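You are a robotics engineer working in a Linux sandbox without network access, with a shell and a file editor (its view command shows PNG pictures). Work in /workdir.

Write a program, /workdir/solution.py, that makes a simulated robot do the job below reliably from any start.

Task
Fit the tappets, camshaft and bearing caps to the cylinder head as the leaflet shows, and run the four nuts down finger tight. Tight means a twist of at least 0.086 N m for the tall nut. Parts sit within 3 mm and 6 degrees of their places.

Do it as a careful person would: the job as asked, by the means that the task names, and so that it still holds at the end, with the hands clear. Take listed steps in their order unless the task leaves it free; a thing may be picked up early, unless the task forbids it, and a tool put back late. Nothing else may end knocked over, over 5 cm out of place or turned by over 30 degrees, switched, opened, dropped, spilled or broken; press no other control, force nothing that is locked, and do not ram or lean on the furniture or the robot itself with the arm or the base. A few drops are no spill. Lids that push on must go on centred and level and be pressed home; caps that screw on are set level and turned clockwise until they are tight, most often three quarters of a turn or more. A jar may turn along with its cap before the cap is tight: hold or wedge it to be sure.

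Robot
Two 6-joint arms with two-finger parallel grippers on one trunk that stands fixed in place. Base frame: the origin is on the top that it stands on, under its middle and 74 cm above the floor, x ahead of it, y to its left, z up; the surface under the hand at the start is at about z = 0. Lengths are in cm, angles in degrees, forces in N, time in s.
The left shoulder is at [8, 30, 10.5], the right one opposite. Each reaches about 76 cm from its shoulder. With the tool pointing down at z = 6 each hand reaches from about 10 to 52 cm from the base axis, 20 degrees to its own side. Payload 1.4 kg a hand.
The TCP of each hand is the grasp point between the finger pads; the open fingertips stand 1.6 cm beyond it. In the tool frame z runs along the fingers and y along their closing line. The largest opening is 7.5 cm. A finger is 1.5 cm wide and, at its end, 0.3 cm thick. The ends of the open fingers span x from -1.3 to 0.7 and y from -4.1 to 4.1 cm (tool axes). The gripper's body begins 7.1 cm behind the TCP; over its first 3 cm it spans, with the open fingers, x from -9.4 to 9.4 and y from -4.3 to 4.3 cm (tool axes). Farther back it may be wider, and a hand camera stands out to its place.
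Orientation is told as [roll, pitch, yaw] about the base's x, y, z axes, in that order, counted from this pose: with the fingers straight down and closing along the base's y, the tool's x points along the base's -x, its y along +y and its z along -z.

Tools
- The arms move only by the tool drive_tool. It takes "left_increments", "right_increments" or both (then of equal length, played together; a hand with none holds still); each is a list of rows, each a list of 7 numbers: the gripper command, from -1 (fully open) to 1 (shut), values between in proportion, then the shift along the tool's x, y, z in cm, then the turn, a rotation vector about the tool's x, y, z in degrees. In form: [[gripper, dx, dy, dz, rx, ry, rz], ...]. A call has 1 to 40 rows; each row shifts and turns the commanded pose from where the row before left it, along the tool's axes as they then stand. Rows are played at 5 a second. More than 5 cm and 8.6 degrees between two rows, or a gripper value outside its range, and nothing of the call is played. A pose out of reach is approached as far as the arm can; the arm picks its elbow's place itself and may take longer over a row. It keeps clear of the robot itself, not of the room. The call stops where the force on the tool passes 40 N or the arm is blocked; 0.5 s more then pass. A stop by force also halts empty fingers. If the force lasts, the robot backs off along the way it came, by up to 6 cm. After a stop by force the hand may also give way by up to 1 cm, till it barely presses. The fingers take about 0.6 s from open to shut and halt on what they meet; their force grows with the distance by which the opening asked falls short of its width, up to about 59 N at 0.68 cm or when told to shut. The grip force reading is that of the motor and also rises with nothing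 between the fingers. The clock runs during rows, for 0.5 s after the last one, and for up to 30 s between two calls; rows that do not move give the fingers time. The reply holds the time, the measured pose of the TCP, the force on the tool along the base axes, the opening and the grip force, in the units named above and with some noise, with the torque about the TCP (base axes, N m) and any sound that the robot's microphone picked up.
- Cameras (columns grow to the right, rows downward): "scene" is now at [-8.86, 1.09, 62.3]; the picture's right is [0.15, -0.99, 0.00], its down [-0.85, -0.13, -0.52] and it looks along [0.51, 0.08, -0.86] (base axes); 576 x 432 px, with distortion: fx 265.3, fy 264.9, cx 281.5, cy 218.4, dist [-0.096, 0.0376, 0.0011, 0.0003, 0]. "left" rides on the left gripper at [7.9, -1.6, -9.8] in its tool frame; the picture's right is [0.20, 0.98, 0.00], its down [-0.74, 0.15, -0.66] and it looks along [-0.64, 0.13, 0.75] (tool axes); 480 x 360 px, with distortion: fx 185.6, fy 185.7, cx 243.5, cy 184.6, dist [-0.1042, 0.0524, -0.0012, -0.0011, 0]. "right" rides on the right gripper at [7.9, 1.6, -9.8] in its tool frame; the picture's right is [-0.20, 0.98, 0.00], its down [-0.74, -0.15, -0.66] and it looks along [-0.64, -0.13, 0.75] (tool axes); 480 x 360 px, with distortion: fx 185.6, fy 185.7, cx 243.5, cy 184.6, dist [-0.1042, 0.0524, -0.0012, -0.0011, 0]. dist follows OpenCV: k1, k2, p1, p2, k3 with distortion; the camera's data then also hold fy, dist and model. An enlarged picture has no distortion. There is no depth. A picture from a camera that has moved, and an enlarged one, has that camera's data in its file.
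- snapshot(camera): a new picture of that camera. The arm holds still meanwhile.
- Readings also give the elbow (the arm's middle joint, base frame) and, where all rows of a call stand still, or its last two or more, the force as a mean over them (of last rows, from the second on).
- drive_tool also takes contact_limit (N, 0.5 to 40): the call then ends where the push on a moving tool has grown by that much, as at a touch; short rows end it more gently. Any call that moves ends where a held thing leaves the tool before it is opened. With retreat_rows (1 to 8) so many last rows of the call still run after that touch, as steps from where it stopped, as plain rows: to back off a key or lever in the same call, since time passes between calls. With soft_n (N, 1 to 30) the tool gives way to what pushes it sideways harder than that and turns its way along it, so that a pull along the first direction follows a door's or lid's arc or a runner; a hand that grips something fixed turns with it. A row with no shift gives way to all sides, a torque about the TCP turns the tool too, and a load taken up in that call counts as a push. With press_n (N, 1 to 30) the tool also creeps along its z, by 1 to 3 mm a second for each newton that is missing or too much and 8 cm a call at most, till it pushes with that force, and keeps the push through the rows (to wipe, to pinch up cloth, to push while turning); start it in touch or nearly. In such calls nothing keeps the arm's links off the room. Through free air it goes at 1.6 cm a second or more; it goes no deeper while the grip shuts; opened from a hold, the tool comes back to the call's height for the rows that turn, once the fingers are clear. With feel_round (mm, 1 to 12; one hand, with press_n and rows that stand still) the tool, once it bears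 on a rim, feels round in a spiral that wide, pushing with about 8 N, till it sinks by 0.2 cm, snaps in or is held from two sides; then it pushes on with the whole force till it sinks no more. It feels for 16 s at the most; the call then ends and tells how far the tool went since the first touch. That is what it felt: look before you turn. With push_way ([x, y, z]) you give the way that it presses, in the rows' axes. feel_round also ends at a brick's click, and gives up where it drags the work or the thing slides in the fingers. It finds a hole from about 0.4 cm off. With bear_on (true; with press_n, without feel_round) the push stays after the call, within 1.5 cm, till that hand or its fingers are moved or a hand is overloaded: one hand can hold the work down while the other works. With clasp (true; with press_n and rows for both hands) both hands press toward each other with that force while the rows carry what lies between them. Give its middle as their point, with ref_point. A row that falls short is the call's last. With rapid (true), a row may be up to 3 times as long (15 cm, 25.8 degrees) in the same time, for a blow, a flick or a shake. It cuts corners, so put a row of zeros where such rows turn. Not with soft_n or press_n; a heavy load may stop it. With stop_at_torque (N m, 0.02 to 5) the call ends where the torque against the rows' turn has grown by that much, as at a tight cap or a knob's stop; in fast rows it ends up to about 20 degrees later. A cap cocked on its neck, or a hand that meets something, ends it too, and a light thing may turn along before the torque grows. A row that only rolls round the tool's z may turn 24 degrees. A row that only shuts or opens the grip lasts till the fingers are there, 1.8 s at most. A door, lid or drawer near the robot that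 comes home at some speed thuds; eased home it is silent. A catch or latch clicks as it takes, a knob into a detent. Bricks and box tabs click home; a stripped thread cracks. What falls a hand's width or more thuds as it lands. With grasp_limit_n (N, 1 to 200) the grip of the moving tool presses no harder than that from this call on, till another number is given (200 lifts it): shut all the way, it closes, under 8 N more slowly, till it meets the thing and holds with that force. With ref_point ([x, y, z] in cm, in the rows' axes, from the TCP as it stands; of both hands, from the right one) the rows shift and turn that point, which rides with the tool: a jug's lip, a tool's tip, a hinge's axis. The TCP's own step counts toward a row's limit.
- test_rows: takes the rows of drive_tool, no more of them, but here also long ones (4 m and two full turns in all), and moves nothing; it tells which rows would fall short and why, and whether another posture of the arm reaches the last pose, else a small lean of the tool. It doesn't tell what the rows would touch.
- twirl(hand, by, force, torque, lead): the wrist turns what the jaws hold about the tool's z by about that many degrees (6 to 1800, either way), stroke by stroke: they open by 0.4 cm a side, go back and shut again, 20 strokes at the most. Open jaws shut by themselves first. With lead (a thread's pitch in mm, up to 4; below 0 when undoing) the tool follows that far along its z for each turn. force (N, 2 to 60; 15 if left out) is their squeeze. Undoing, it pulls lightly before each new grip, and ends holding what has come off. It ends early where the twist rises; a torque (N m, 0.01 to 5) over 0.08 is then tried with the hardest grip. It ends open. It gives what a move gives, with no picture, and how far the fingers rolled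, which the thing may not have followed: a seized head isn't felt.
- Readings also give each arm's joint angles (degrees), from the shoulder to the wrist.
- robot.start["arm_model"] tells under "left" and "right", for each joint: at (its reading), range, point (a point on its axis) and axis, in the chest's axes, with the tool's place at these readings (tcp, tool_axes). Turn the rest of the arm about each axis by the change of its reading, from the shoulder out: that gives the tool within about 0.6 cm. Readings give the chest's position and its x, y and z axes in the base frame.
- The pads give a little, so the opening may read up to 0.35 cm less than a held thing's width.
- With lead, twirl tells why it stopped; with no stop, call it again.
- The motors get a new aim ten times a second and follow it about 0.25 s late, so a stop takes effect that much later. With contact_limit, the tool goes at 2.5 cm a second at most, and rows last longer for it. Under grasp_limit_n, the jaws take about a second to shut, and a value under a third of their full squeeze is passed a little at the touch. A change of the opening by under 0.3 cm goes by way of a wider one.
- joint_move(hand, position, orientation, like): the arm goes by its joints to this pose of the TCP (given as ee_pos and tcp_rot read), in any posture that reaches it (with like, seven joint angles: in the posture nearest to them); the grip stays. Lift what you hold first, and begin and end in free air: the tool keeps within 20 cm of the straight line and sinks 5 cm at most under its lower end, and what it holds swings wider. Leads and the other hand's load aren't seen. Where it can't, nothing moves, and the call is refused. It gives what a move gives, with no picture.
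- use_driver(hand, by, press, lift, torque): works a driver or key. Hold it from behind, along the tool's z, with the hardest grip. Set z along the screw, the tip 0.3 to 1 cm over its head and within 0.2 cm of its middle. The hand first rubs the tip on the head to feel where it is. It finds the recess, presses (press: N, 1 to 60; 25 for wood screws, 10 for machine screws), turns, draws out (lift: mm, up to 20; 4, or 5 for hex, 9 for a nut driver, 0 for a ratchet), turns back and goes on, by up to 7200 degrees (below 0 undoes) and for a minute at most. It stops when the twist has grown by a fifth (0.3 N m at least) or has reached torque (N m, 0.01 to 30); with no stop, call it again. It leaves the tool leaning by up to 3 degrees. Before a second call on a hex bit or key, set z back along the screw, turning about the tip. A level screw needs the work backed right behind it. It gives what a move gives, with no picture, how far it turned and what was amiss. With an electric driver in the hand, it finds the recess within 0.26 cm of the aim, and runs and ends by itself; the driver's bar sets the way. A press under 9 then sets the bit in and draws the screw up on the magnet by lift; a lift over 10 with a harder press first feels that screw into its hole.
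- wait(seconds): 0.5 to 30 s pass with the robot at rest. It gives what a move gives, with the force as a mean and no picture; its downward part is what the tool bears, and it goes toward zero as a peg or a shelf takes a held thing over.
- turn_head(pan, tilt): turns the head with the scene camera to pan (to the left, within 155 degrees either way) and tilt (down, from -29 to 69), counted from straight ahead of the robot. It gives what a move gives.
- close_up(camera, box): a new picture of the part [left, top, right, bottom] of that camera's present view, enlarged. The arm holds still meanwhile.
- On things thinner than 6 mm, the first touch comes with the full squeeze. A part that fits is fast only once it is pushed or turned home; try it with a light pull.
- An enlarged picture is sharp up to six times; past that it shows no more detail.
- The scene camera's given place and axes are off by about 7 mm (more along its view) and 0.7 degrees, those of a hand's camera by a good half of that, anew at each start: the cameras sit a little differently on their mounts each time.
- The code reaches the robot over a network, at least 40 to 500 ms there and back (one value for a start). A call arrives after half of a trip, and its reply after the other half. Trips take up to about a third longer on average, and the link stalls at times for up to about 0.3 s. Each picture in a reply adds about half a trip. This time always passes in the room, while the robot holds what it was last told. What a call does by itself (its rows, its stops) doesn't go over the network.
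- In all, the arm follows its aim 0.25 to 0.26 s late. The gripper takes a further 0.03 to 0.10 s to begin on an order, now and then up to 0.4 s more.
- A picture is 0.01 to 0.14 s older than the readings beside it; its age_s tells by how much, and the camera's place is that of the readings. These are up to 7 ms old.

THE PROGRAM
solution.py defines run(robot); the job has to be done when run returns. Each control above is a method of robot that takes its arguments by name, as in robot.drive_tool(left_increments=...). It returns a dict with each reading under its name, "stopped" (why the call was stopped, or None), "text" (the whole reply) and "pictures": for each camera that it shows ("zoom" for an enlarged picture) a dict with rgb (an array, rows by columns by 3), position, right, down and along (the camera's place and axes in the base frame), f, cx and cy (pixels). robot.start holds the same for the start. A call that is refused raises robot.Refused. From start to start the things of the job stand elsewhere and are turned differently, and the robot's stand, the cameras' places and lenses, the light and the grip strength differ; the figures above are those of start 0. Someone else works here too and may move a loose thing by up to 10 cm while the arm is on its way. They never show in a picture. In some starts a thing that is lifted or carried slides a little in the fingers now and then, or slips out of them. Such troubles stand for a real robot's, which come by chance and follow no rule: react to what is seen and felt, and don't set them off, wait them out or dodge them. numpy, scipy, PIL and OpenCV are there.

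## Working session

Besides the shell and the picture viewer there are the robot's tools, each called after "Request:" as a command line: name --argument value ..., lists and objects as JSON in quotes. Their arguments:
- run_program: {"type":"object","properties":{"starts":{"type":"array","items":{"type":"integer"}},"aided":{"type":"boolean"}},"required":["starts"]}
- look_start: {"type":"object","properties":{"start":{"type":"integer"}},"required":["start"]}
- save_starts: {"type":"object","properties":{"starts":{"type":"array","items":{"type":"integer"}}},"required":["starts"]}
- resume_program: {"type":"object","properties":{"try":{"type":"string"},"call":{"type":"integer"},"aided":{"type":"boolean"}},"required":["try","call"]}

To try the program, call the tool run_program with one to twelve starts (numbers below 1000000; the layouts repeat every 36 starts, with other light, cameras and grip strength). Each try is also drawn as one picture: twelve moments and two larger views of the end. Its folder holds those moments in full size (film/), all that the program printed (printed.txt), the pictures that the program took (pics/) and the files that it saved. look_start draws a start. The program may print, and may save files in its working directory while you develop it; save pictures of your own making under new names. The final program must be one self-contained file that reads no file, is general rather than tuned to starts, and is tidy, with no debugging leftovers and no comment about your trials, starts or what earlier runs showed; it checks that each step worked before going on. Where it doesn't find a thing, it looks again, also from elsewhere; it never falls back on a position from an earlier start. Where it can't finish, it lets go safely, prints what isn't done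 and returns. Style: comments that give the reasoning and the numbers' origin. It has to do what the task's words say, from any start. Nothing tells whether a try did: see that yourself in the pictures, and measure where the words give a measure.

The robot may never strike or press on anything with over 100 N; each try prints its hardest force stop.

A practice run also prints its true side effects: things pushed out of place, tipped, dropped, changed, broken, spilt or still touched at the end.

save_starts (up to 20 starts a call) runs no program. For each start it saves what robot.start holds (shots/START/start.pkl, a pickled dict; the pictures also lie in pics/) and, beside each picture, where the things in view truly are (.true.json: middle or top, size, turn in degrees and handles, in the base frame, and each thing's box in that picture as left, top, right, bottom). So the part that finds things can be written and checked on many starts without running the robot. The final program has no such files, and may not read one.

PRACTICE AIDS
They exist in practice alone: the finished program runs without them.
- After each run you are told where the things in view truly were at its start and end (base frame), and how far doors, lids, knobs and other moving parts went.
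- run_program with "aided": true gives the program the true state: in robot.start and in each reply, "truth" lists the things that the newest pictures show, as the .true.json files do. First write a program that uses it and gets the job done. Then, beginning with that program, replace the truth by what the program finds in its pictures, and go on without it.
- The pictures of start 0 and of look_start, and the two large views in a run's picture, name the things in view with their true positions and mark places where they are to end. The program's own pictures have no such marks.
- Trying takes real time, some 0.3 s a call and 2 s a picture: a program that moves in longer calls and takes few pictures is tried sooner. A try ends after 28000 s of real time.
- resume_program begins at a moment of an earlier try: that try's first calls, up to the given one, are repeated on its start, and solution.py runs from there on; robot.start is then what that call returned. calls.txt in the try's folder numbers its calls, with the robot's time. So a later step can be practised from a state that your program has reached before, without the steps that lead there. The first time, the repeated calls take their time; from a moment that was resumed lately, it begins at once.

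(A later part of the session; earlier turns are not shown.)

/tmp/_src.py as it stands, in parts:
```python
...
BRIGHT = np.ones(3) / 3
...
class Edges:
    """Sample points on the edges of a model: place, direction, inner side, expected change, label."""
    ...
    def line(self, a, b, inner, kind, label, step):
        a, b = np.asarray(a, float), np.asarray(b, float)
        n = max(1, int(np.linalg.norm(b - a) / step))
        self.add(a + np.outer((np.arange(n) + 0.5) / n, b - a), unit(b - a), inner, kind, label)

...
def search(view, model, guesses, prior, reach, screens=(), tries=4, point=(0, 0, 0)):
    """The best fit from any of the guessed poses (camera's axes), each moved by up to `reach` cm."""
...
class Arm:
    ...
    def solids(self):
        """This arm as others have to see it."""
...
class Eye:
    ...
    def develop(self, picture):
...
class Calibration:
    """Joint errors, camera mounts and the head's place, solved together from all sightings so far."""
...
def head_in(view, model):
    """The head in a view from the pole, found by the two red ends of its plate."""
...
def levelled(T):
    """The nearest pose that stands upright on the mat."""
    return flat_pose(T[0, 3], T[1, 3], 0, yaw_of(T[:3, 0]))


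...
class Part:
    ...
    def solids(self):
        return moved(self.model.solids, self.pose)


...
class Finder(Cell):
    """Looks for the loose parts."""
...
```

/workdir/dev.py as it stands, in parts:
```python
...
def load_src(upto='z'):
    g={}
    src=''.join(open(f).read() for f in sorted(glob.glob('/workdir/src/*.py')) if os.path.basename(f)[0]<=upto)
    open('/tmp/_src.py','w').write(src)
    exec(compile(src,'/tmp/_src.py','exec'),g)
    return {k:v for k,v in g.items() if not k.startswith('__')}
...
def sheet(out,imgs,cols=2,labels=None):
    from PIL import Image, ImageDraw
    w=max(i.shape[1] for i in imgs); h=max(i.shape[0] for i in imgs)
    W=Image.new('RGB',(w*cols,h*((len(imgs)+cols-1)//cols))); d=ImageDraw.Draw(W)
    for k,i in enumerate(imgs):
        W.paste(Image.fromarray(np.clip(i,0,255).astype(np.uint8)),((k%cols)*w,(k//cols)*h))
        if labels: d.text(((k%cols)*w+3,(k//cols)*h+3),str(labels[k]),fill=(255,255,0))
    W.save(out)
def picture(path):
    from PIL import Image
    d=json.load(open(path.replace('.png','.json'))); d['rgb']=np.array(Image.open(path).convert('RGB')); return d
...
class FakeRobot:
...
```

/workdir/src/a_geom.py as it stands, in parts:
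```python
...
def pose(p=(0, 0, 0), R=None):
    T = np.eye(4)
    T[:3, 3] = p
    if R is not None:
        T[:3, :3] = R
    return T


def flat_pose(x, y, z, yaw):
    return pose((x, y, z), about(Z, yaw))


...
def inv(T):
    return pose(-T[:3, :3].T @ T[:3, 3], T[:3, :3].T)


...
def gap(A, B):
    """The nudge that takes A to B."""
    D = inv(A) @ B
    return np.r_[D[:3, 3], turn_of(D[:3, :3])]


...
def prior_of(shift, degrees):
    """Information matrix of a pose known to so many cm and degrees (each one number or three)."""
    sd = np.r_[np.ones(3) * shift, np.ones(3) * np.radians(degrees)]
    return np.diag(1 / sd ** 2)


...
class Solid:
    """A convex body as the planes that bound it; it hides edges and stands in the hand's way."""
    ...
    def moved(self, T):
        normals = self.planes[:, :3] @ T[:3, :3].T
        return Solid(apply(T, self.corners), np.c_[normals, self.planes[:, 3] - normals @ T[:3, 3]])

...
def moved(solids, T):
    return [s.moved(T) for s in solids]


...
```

```bash
cd /workdir; cat devrec.py e9.py e10.py dev.py t14.py
```

```text
# ---- development recorder (not part of the final program)
import pickle as _pickle, time as _time
np.set_printoptions(precision=2,suppress=True,linewidth=200,floatmode='fixed',sign=' ')
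class Recorder:
    def __init__(s,robot):
        s._robot=robot; s.start=robot.start; s.Refused=robot.Refused; s.log=[('start',{},robot.start)]; s.truth=robot.start.get('truth'); s.last=robot.start
    def __getattr__(s,name):
        f=getattr(s._robot,name)
        def call(**kw):
            r=f(**kw); s.log.append((name,kw,{k:v for k,v in r.items() if k!='pictures'}))
            if r.get('pictures') and 'truth' in r: s.truth=r['truth']
            if 'time_s' in r: s.last=r
            return r
        return call
    def n(s): return len(s.log)-1
    def extra(s): return [l for l in s.last['text'].split('\n') if not l.startswith(('time_s','left_','right_','chest','head pan')) and 'allow a turn' not in l]
    def save(self_,**more): _pickle.dump(dict(log=self_.log,**more),open('log.pkl','wb'))


# ---- experiments
MODELS={'large bright tappet':Tappet('large tappet',1.45),'small black tappet':Tappet('small tappet',1.2),'tall nut':Nut(),'bearing cap':Cap(),'camshaft':Camshaft()}
class Exp(Cell):
    def __init__(s,robot):
        super().__init__(robot); s.fits=[]
    def shown(s,view,model,fit,screens):
        s.fits.append(dict(n=s.robot.n(),name=getattr(model,'name','head'),rgb=view.rgb.astype(np.uint8),f=view.f,c=view.c,pose=view.pose,T=fit.T,score=fit.score,count=fit.count,screens=[(x.corners,x.planes) for x in screens]))
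    def setup(s,sides=('left','right'),count=4):
        for a in s.arms.values(): s.park(a)
        s.find_head(); s.leaflet=s.head@pose((30,0,0))
        seen=[]
        for _,_,r in s.robot.log:
            for t in r.get('truth',[]):
                if t['name'] in MODELS and not any(np.allclose(t['centre'],c,atol=0.3) for c in seen):
                    seen.append(t['centre']); m=MODELS[t['name']]
                    T=s.head@REST if t['name']=='camshaft' else flat_pose(*t['centre'][:2],0,t['yaw']+90)
                    s.parts.append(Part(m,T))
        for side in sides:
            s.calibrate(s.arms[side],count); s.park(s.arms[side])
        for p in s.parts:
            if p.model.name=='camshaft': p.rests=s.head@REST
        print('head',s.head[:3,3],[a.errors[:6] for a in s.arms.values()],s.robot.n())
    def near(s,x,y): return min(s.parts,key=lambda p:np.hypot(*(p.pose[:2,3]-(x,y))))
    def costs(s,arm,part,T,holds,opening,rise,solids):
        m=part.model
        tools=(T@m.turns)[None]@holds[:,None]
        q=arm.posture(np.array([up(tools,h) for h in (0,rise/2,rise)]))
        room=arm.chain.room(q).min(0)
        cost=np.where(room>2,3/np.maximum(room,2)+np.abs(q[0,...,5])/150,np.inf)
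        ok=np.isfinite(cost)
        if ok.any():
            g=np.min([arm.gaps(p[ok],solids,opening) for p in q],axis=0)
            cost[ok]+=np.where(g>0.1,0.15/np.clip(g,0.1,1),np.inf)
        return cost,tools
    def plan(s,arm,part,place,maxlean=99):
        m=part.model; sol=s.obstacles(arm,part)
        A,TA=s.costs(arm,part,part.pose,m.holds,m.width+1.6,3,sol)
        B,TB=s.costs(arm,part,place,m.holds,m.width+0.6,4,sol)
        c=A.min(1)+B.min(1)+m.efforts+np.where(m.efforts*30>maxlean,np.inf,0); h=c.argmin()
        print('plan',m.name,arm.side,'hold',h,'cost %.2f'%c[h],np.isfinite(c).sum(),arm.posture(TA[h,A[h].argmin()]),arm.posture(TB[h,B[h].argmin()]))
        assert np.isfinite(c[h])
        part.rests=part.rests@m.turns[A[h].argmin()]
        return m.holds[h],place@m.turns[B[h].argmin()]
    def look(s,arm,part,reach,prior):
        view=s.eyes[arm.side].zoom(np.concatenate([x.corners for x in part.solids()]),reach+0.3,0.6)
        scr=s.screens(view,part); T=inv(view.pose)@part.pose
        fit=search(view,part.model,[T],prior,reach,scr,3,part.model.solids[0].middle*(part.model.name!='camshaft')); s.shown(view,part.model,fit,scr)
        g=gap(T,fit.T); print('  ',s.robot.n(),'look',part.model.name,'held' if part.arm else '','%.2f'%fit.score,fit.count,g[:3],np.degrees(g[3:]))
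        return view.pose@fit.T
    def say(s,arm,what,T=None):
        g=gap(T,arm.tool()) if T is not None else np.zeros(6)
        print('  ',s.robot.n(),what,arm.tool()[:3,3],'err',(arm.tool()-T)[:3,3] if T is not None else '',np.degrees(g[3:]),'F',arm.force,'M',arm.moment,'op',arm.opening,s.robot.last[arm.side+'_finger_force'],s.robot.extra())
    def pick(s,arm,part,g):
        m=part.model
        arm.grip(min(WIDEST,m.width+1.6),2)
        arm.travel(arm.posture(up(part.pose@g,4)),s.obstacles(arm))
        free=(1,1,0.001) if isinstance(m,Tappet) else (1,1,5)
        for h,reach in ((1.5,1.5),(0,0.5)):
            if m.name=='camshaft': part.rests=s.look(arm,part,reach,prior_of(0.3,0.3))
            else: T=s.look(arm,part,reach,prior_of((1,1,0.2),free)); part.rests=flat_pose(*T[:3,3],yaw_of(T[:3,0]))
            arm.straight(up(part.pose@g,h))
        s.say(arm,'down',part.pose@g)
        T=s.look(arm,part,0.5,prior_of((1,1,0.2),free))
        arm.grip(0,5); s.say(arm,'shut',part.pose@g)
        part.held=inv(arm.tool())@part.rests; part.arm=arm; part.held[1,3]=inv(g)[1,3]
        arm.load=balls_of(m,0.8); arm.load[:,:3]=apply(part.held,arm.load[:,:3])
        s.inhand(arm,part,g)
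        T=up(arm.tool(),3); arm.straight(T); s.say(arm,'lifted',T); s.inhand(arm,part,g)
    def inhand(s,arm,part,g):
        A=adjoint(pose(R=part.held[:3,:3])); P=A.T@prior_of((0.3,0.1,0.3),(1,3,1))@A
        T=s.look(arm,part,0.4,P); part.held=inv(arm.tool())@T
        d=gap(g,inv(part.held)); print('      held vs planned',d[:3],np.degrees(d[3:]))
    def aim_at(s,arm,part,place):
        H=s.sight_head(arm,apply(s.head,place[:3,3]))
        if H is None: print('no head',s.fits[-1]['score'],s.fits[-1]['count']); H=s.head
        goal=s.head@place; goal[:3,3]=apply(H,place[:3,3])
        print('  ',s.robot.n(),'head seen %.2f'%s.fits[-1]['score'],s.fits[-1]['count'],goal[:3,3]-apply(s.head,place[:3,3]),'part off',part.pose[:3,3]-goal[:3,3],np.degrees(gap(goal,part.pose)[3:]))
        return goal@inv(part.held)
    def hover(s,arm,part,place,g,entry):
        arm.travel(arm.posture(up(s.head@place@inv(part.held),entry+2)),s.obstacles(arm),1.2)
        T=s.aim_at(arm,part,place); keep=part.model.outline; part.model.outline=ANY; s.inhand(arm,part,g); part.model.outline=keep
        arm.straight(up(T,entry+0.6)); T=s.aim_at(arm,part,place)
        n=s.robot.n(); arm.land(up(T,entry+0.4)); s.say(arm,'hover after %d'%(s.robot.n()-n),up(T,entry+0.4)); s.aim_at(arm,part,place)
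        return T
    def let_go(s,arm,part,opening,rise=3):
        part.rests=part.pose; part.arm=None; arm.load=None
        arm.grip(opening,3); s.say(arm,'open'); arm.weight=0; T=up(arm.tool(),rise); arm.straight(T); s.say(arm,'away',T)
        part.model.outline=ANY; s.look(arm,part,0.4,prior_of(0.3,1)); s.truth(part)
    def truth(s,part):
        print('   truth',[(t['name'][:8],t['centre'],t['yaw'],t['tilt']) for t in s.robot.truth if np.linalg.norm(np.array(t['centre'])-part.pose[:3,3])<3])
def twist(a):
    return np.linalg.solve(a.chain.jacobian(a.q).T,STIFFNESS*(a.aim-a.q))[5]/100
def strokes(c,a,p,T,stud,n,span=120,force=20):
    def tool(deg,z): return pose(stud+z*Z,about(Z,deg))@pose(-stud)@T
    z=a.tool()[2,3]-T[2,3]-0.05
    for k in range(n):
        degs=np.linspace(0,-span,16)
        stopped=a.glide(a.posture(np.array([tool(d,z+0.15*d/360) for d in degs[1:]])),stop_at_torque=0.15)
        z-=0.05
        E=tool(-span,z); c.say(a,'stroke %d'%k,E); print('      twist %.3f'%twist(a),a.aim-a.q)
        if k%3==0 or stopped: c.look(a,p,0.4,prior_of(0.3,(1,1,10))); c.truth(p)
        if stopped: break
        a.grip(2.6,2)
        a.glide(a.posture(np.array([tool(d,z+0.05) for d in degs[::-1][1:]])))
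        a.grip(0,4,grasp_limit_n=force)
    at=yaw_of((a.tool()@inv(T))[:3,0]); print('stopped at',at)
    a.grip(2.6,2); a.straight(up(a.tool(),3)); a.settle(a.tool()); c.say(a,'resynced')
    at+=60*np.floor((5-at)/60); a.straight(up(tool(at,z),3)); a.straight(tool(at,z+0.05)); a.grip(0,4,grasp_limit_n=200)
    c.say(a,'gripped',tool(at,z)); N=c.look(a,p,0.4,prior_of(0.3,(1,1,10))); print('nut yaw',yaw_of(N[:3,0])); c.truth(p)
    for k in range(1,22):
        a.glide(a.posture(np.array([tool(at-2.5*k,z)]*2)))
        print(k,'cmd %.1f'%(at-2.5*k),'tool %.1f'%yaw_of((a.tool()@inv(T))[:3,0]),'twist %.3f'%twist(a),'lag6 %.2f'%(a.aim-a.q)[5],a.moment,a.opening,c.robot.extra(),end=' ')
        c.eyes[a.side].zoom(p.pose[:3,3],3); c.truth(p)
        if 'crack' in c.robot.last['text'] or abs(twist(a))>2.5: break
def run(robot):
    robot=Recorder(robot); c=Exp(robot)
    try:
        c.setup(('left',)); a=c.arms['left']
        for (x,y),place,entry in (((16.4,13.5),pose((0,6,TOWER_TOP)),3.06),):
            p=c.near(x,y); g,P=c.plan(a,p,c.head@place); place=inv(c.head)@P
            c.pick(a,p,g)
            T=c.hover(a,p,place,g,entry)
            a.push(up(T,entry+0.4),up(T,-0.3)); c.say(a,'seat',T); c.aim_at(a,p,place)
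            c.let_go(a,p,p.model.width+0.8)
        p=c.near(21.5,31.1); m=p.model; m.holds=m.holds[2:3]; m.efforts=m.efforts[2:3]
        place=pose((-STUD_X,6,STUD_TOP)); g,P=c.plan(a,p,c.head@place); place=inv(c.head)@P
        place=place@flat_pose(0,0,0,60)
        c.pick(a,p,g); T=c.hover(a,p,place,g,0)
        a.push(up(T,0.4),up(T,-1.0),0.2); c.say(a,'set',T); c.aim_at(a,p,place); p.model.outline=ANY; c.look(a,p,0.4,prior_of(0.3,1)); c.truth(p)
        strokes(c,a,p,T,(T@p.held)[:3,3],26)
        c.let_go(a,p,2.8)
    finally:
        robot.save(fits=c.fits)
import pickle, json, glob, sys, os, time
import numpy as np
np.set_printoptions(precision=2,suppress=True,linewidth=200)
def load_src(upto='z'):
    g={}
    src=''.join(open(f).read() for f in sorted(glob.glob('/workdir/src/*.py')) if os.path.basename(f)[0]<=upto)
    open('/tmp/_src.py','w').write(src)
    exec(compile(src,'/tmp/_src.py','exec'),g)
    return {k:v for k,v in g.items() if not k.startswith('__')}
def draw(view,model,T,screens=(),scale=2,g=None,img=None,color=None):
    import cv2
    s=g['Sampled'](view,model,T,screens)
    if img is None: img=cv2.resize(view.rgb,None,fx=scale,fy=scale,interpolation=cv2.INTER_CUBIC).clip(0,255).astype(np.uint8)
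    if len(s.points)==0: return img
    off,found=g['find_edges'](view,s,2.5)
    for p,a,o,f in zip(s.pixels,s.along,off,found):
        c=color or ((0,255,255) if f>0.3 and abs(o)<1 else (255,0,255))
        q=(p+0.5)*scale-0.5
        cv2.line(img,tuple(np.rint((q-a*2)*16).astype(int)),tuple(np.rint((q+a*2)*16).astype(int)),c,1,cv2.LINE_AA,4)
    return img
def sheet(out,imgs,cols=2,labels=None):
    from PIL import Image, ImageDraw
    w=max(i.shape[1] for i in imgs); h=max(i.shape[0] for i in imgs)
    W=Image.new('RGB',(w*cols,h*((len(imgs)+cols-1)//cols))); d=ImageDraw.Draw(W)
    for k,i in enumerate(imgs):
        W.paste(Image.fromarray(np.clip(i,0,255).astype(np.uint8)),((k%cols)*w,(k//cols)*h))
        if labels: d.text(((k%cols)*w+3,(k//cols)*h+3),str(labels[k]),fill=(255,255,0))
    W.save(out)
def picture(path):
    from PIL import Image
    d=json.load(open(path.replace('.png','.json'))); d['rgb']=np.array(Image.open(path).convert('RGB')); return d
def run_pics(run):
    """[(call number, camera, picture)]"""
    import re
    calls={}
    for l in open(f'{run}/calls.txt'):
        m=re.match(r'\s*(\d+)',l)
        if m: calls[int(m.group(1))]=l
    out=[]
    for f in sorted(glob.glob(f'{run}/pics/*.png')):
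        n=int(os.path.basename(f).split('_')[0]); k=os.path.basename(f)[:-4].split('_')[1]
        if n==0: continue
        if k=='zoom': k=[c for c in ('left','right','scene') if c in calls.get(n,'')][0]
        out.append((n,k,f))
    return out
class FakeRobot:
    def __init__(s,n):
        s.start=pickle.load(open(f'/workdir/shots/{n}/start.pkl','rb'))
from dev import *
G=load_src('h'); globals().update(G)
import cv2
imgs=[]
for n in range(20):
    r=FakeRobot(n); c=Finder(r); v=c.eyes['scene'].develop(r.start['pictures']['scene'])
    fit=head_in(v,c.head_model); c.calibration=Calibration(c.eyes,levelled(v.pose@fit.T))
    c.mat=mat_in(v); t=time.time()
    screens = moved([s for arm in c.arms.values() for s in arm.solids()], inv(v.pose))
    f=leaflet_in(v,c.leaflet_model,c.head,screens); c.leaflet=levelled(v.pose@f.T)
    tr=[t_ for t_ in json.load(open(f'shots/{n}/pics/000_scene.true.json'))['things'] if t_['name']=='leaflet'][0]
    M=apply(inv(c.head),c.mat.corners)
    print(n,'%.2f'%f.score,f.count,c.leaflet[:2,3]-tr['centre'][:2],'%.1f'%(yaw_of(c.leaflet[:3,0])-tr['yaw']-90),'inhead',apply(inv(c.head),tr['centre'])[:2],'%.0f'%(tr['yaw']+90-yaw_of(c.head[:3,0])),'mat',M[:,:2].min(0),M[:,:2].max(0),'%.1f'%(time.time()-t))
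    im=draw(v,c.leaflet_model,f.T,screens,1,G)
    K=silhouette(v,c.known(),0.6); im[K]=im[K]*0.6+np.array([0,0,100])
    for p in c.patches(v): im[p.mask]=(255,0,0)
    if n in (0,3,5,10,12,16,17,18,19): imgs.append(im)
sheet('v/a.png',imgs,3)
```

View /workdir/v/a.png

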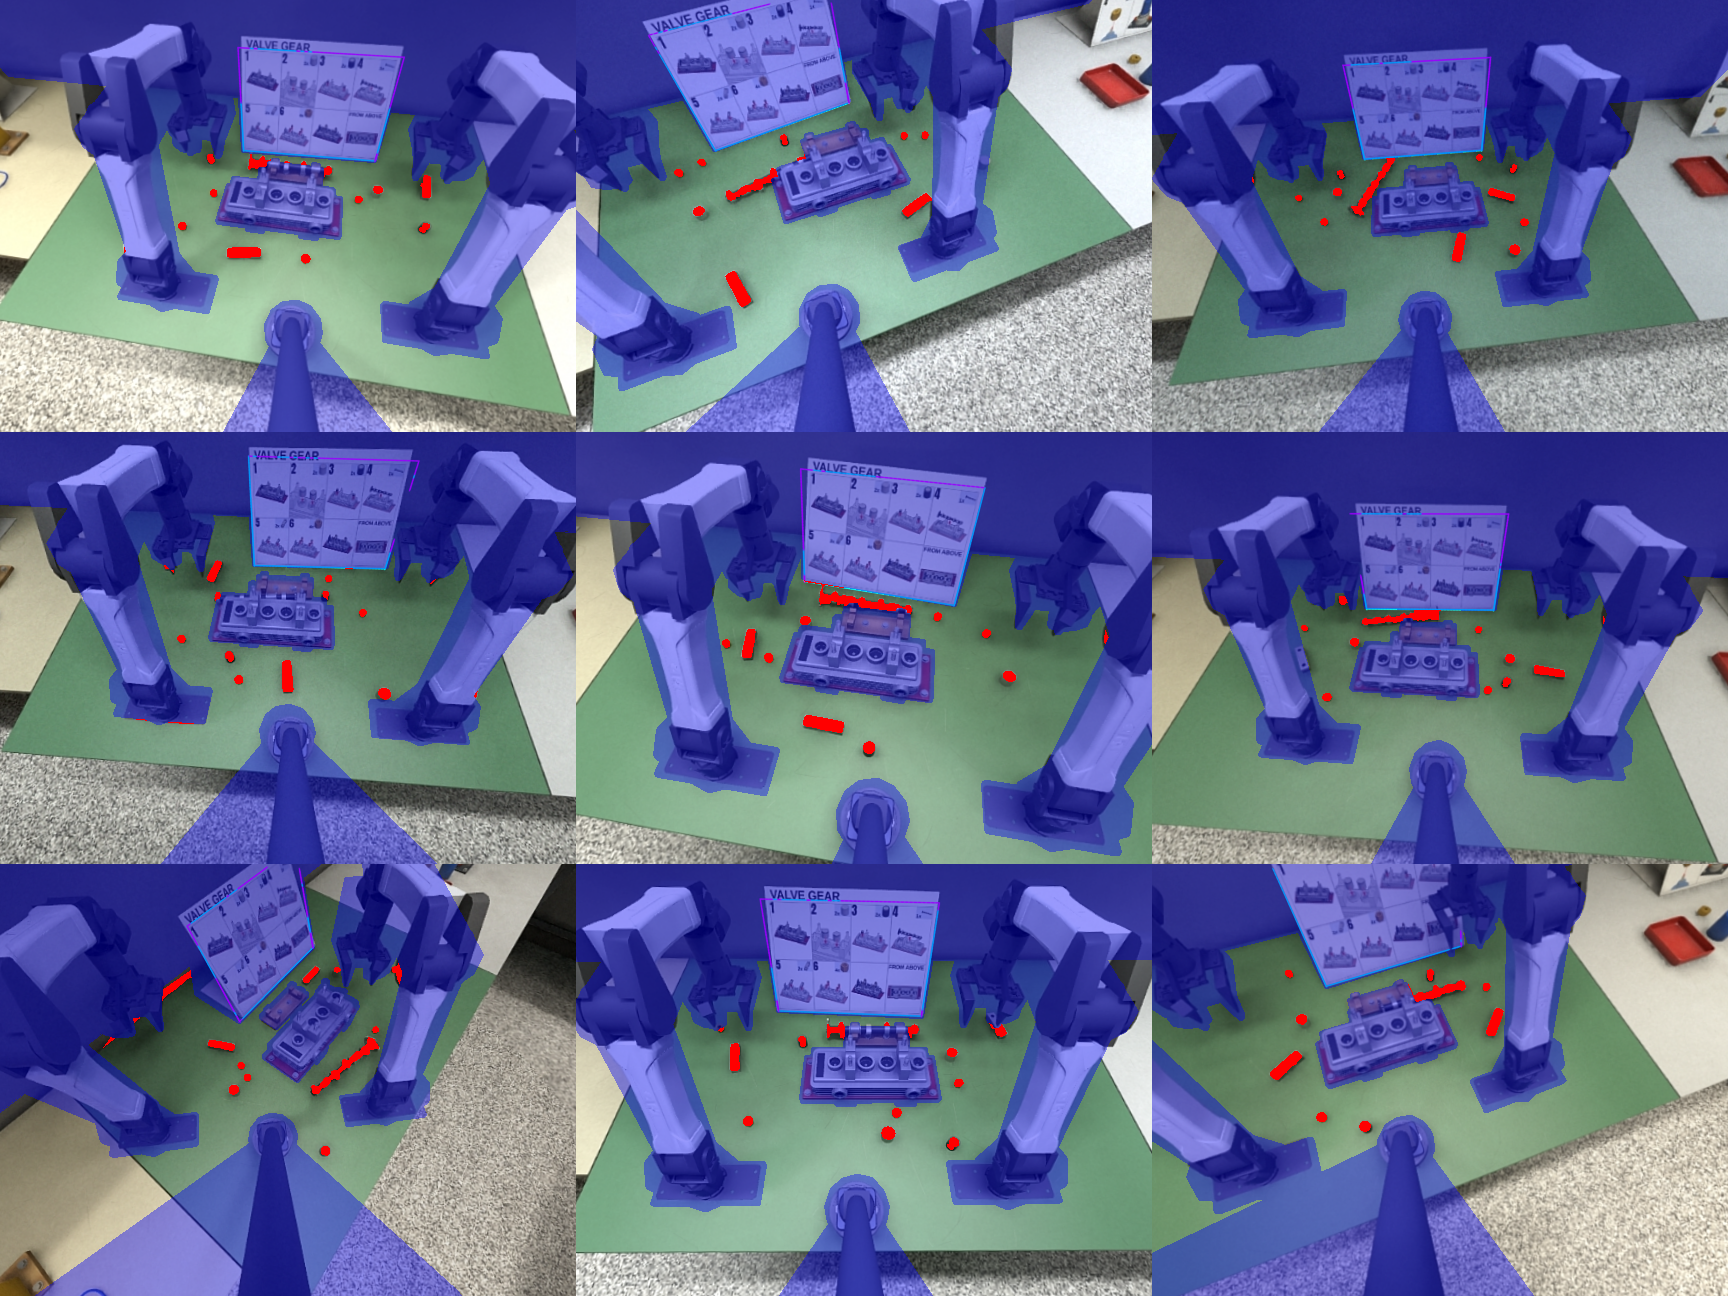

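```bash
cd /workdir; python3 -c "
import json
for n in (0,5):
  d=json.load(open(f'shots/{n}/pics/000_scene.true.json'))
  for t in d['things']: print(t)
"; ls runs | tail -5; ls runs/013* ; cat showfits.py refl.py
```

```text
{'name': 'small black tappet', 'centre': [30.5, -31.6, 1.3], 'size': [2.4, 2.4, 2.6], 'yaw': 115.0, 'tilt': 0, 'foot_top_z': [0.0, 2.6], 'box': [414, 222, 427, 234]}
{'name': 'large bright tappet', 'centre': [40.4, -19.7, 1.3], 'size': [2.9, 2.9, 2.6], 'yaw': 8.0, 'tilt': 0, 'foot_top_z': [0.0, 2.6], 'box': [369, 186, 382, 199]}
{'name': 'small black tappet', 'centre': [45.5, 30.3, 1.3], 'size': [2.4, 2.4, 2.6], 'yaw': -165.0, 'tilt': 0, 'foot_top_z': [0.0, 2.6], 'box': [207, 154, 216, 165]}
{'name': 'bearing cap', 'centre': [16.4, 13.5, 0.9], 'size': [2.2, 8.2, 1.8], 'yaw': 9.0, 'tilt': 0, 'foot_top_z': [0.0, 1.8], 'box': [227, 248, 261, 259]}
{'name': 'bearing cap', 'centre': [44.7, -34.1, 0.9], 'size': [2.2, 8.2, 1.8], 'yaw': -100.0, 'tilt': 0, 'foot_top_z': [0.0, 1.8], 'box': [416, 176, 427, 201]}
{'name': 'camshaft', 'centre': [44.0, 5.7, 3.7], 'size': [24.3, 5.5, 5.5], 'yaw': -90.0, 'tilt': 0, 'foot_top_z': [0.9, 6.4], 'box': [248, 152, 333, 176]}
{'name': 'tall nut', 'centre': [33.2, 26.0, 0.7], 'size': [1.7, 2.0, 1.4], 'yaw': 112.0, 'tilt': 0, 'foot_top_z': [0.0, 1.4], 'box': [211, 190, 218, 198]}
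{'name': 'tall nut', 'centre': [21.5, 31.1, 0.7], 'size': [1.7, 2.0, 1.4], 'yaw': -91.0, 'tilt': 0, 'foot_top_z': [0.0, 1.4], 'box': [180, 222, 188, 231]}
{'name': 'tall nut', 'centre': [37.2, -14.6, 0.7], 'size': [1.7, 2.0, 1.4], 'yaw': -3.0, 'tilt': 0, 'foot_top_z': [0.0, 1.4], 'box': [354, 196, 361, 205]}
{'name': 'tall nut', 'centre': [17.3, -1.7, 0.7], 'size': [1.7, 2.0, 1.4], 'yaw': 81.0, 'tilt': 0, 'foot_top_z': [0.0, 1.4], 'box': [302, 254, 309, 264]}
{'name': 'leaflet', 'centre': [61.8, 1.2, 13.3], 'size': [42.0, 19.3, 26.5], 'yaw': -87.0, 'tilt': 0, 'foot_top_z': [0.0, 26.5], 'box': [241, 44, 401, 163]}
{'name': 'small black tappet', 'centre': [44.3, -33.3, 1.3], 'size': [2.4, 2.4, 2.6], 'yaw': 21.0, 'tilt': 0, 'foot_top_z': [0.0, 2.6], 'box': [356, 165, 365, 175]}
{'name': 'large bright tappet', 'centre': [15.2, -25.1, 1.3], 'size': [2.9, 2.9, 2.6], 'yaw': 40.0, 'tilt': 0, 'foot_top_z': [0.0, 2.6], 'box': [354, 244, 367, 257]}
{'name': 'large bright tappet', 'centre': [39.8, 23.9, 1.3], 'size': [2.9, 2.9, 2.6], 'yaw': -177.0, 'tilt': 0, 'foot_top_z': [0.0, 2.6], 'box': [182, 188, 193, 200]}
{'name': 'small black tappet', 'centre': [47.6, 23.8, 1.3], 'size': [2.4, 2.4, 2.6], 'yaw': -73.0, 'tilt': 0, 'foot_top_z': [0.0, 2.6], 'box': [186, 171, 195, 181]}
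{'name': 'bearing cap', 'centre': [18.0, -10.6, 0.9], 'size': [2.2, 8.2, 1.8], 'yaw': 70.0, 'tilt': 0, 'foot_top_z': [0.0, 1.8], 'box': [300, 232, 314, 263]}
{'name': 'bearing cap', 'centre': [34.0, -26.6, 0.9], 'size': [2.2, 8.2, 1.8], 'yaw': -28.0, 'tilt': 0, 'foot_top_z': [0.0, 1.8], 'box': [335, 188, 363, 204]}
{'name': 'camshaft', 'centre': [41.9, 12.4, 2.1], 'size': [24.3, 5.5, 5.5], 'yaw': -27.0, 'tilt': 76, 'foot_top_z': [-2.0, 6.1], 'box': [196, 157, 244, 218]}
{'name': 'tall nut', 'centre': [39.6, 36.0, 0.7], 'size': [1.7, 2.0, 1.4], 'yaw': 134.0, 'tilt': 0, 'foot_top_z': [0.0, 1.4], 'box': [147, 196, 155, 202]}
{'name': 'tall nut', 'centre': [30.1, 27.1, 0.7], 'size': [1.7, 2.0, 1.4], 'yaw': 113.0, 'tilt': 0, 'foot_top_z': [0.0, 1.4], 'box': [171, 218, 178, 226]}
{'name': 'tall nut', 'centre': [23.9, -30.9, 0.7], 'size': [1.7, 2.0, 1.4], 'yaw': 82.0, 'tilt': 0, 'foot_top_z': [0.0, 1.4], 'box': [367, 218, 375, 227]}
{'name': 'tall nut', 'centre': [50.8, -23.0, 0.7], 'size': [1.7, 2.0, 1.4], 'yaw': -167.0, 'tilt': 0, 'foot_top_z': [0.0, 1.4], 'box': [324, 156, 330, 163]}
{'name': 'leaflet', 'centre': [64.5, -4.1, 13.3], 'size': [42.0, 19.3, 26.5], 'yaw': -90.0, 'tilt': 0, 'foot_top_z': [0.0, 26.5], 'box': [194, 56, 335, 161]}
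009_start9
010_start0
011_start0
012_start0
013_start0
calls.txt
film
film.png
log.pkl
pics
printed.txt
solution.py
from dev import *
def fits_sheet(run,ns,out='v/a.png',cols=3,scale=1.0):
    import cv2
    d=pickle.load(open(run+'/log.pkl','rb'))
    F=[f for f in d['fits'] if f['n'] in ns]
    sheet(out,[cv2.resize(f['rgb'],None,fx=scale,fy=scale,interpolation=cv2.INTER_CUBIC) for f in F],cols,[f"{f['n']} {f['name']} {f['score']:.2f}" for f in F])
if __name__=='__main__':
    fits_sheet(sys.argv[1],[int(a) for a in sys.argv[2:]])
from dev import *
G=load_src('g'); globals().update(G)
from parfit import refine
def views(run,name=None,ns=None):
    d=pickle.load(open(run+'/log.pkl','rb')); out=[]
    for f in d['fits']:
        if (name and f['name']!=name) or (ns and f['n'] not in ns): continue
        v=View.__new__(View); v.rgb=f['rgb'].astype(np.float32); v.f=f['f']; v.c=f['c']; v.size=np.array(v.rgb.shape[1::-1]); v._soft={}; v.pose=f['pose']; v.n=f['n']
        out.append([v,f['T'],[Solid(c,p) for c,p in f['screens']]])
    return out
```

```bash
cd /workdir; cat > t15.py <<'E'
from dev import *
G=load_src('h'); globals().update(G)
import cv2
class L2(Leaflet):
    def __init__(s,tx,h,fx,fz=0):
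        s.tx,s.h,s.fx,s.fz=tx,h,fx,fz; w=21
        s.solids=[Solid([(x,y,z) for y in (-w,w) for x,z in ((fx,fz),(9.6,0),(tx,h))])]
    def edges(s,eye):
        w=21; e=Edges()
        e.line((s.fx,-w,s.fz),(s.fx,w,s.fz),Z,BRIGHT,'foot',1.0)
        e.line((s.tx,-w,s.h),(s.tx,w,s.h),-Z,BRIGHT,'ridge',1.0)
        for k in (-1,1): e.line((s.fx,k*w,s.fz),(s.tx,k*w,s.h),-k*Y,BRIGHT,'side',0.7)
        return e
D=[]
for n in range(20):
    r=FakeRobot(n); c=Finder(r); v=c.eyes['scene'].develop(r.start['pictures']['scene'])
    fit=head_in(v,c.head_model); c.calibration=Calibration(c.eyes,levelled(v.pose@fit.T))
    screens = moved([s for arm in c.arms.values() for s in arm.solids()], inv(v.pose))
    tr=[t_ for t_ in json.load(open(f'shots/{n}/pics/000_scene.true.json'))['things'] if t_['name']=='leaflet'][0]
    T=flat_pose(*tr['centre'][:2],0,tr['yaw']+90)
    D.append((v,screens,T))
for tx in (0,2,4,5,6,7,8,9.6):
  for h in (26.5,):
    m=L2(tx,h,-9.65); sc=[];g=[]
    for v,s,T in D[:12]:
        f=search(v,m,[inv(v.pose)@T],prior_of((1,1,0.5),(0.7,0.7,1)),2.0,s,2,13*Z); sc.append(f.score); g.append(gap(inv(v.pose)@T,f.T))
    g=np.array(g); print(tx,h,'%.2f'%np.mean(sc),g[:,:3].mean(0),np.degrees(g[:,3:]).mean(0))
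E
python3 t15.py; python3 - <<'E'
from dev import *
import cv2
a=picture('/workdir/shots/17/pics/000_scene.png')['rgb'][0:200,150:350]
b=picture('/workdir/shots/17/pics/000_left.png')['rgb']
c=picture('/workdir/shots/17/pics/000_right.png')['rgb']
sheet('/workdir/v/a.png',[cv2.resize(a,(480,480)),b,c],3)
E
```

```text
0 26.5 0.68 [ 0.83  0.02 -0.45] [-0.03 -0.01  0.05]
2 26.5 0.74 [0.78 0.02 0.26] [-0.02  0.49  0.04]
4 26.5 0.92 [-0.07  0.05  0.48] [0.16 0.65 0.24]
5 26.5 0.98 [0.24 0.03 0.07] [-0.03  0.05 -0.06]
6 26.5 0.84 [ 0.12 -0.   -0.21] [ 0.02 -0.11  0.03]
7 26.5 0.83 [ 0.25 -0.03  0.04] [ 0.03 -0.37  0.02]
8 26.5 0.79 [-0.27 -0.09  0.04] [-0.   -0.53 -0.05]
9.6 26.5 0.70 [-1.29  0.07  0.19] [-0.1  -0.43 -0.02]
```

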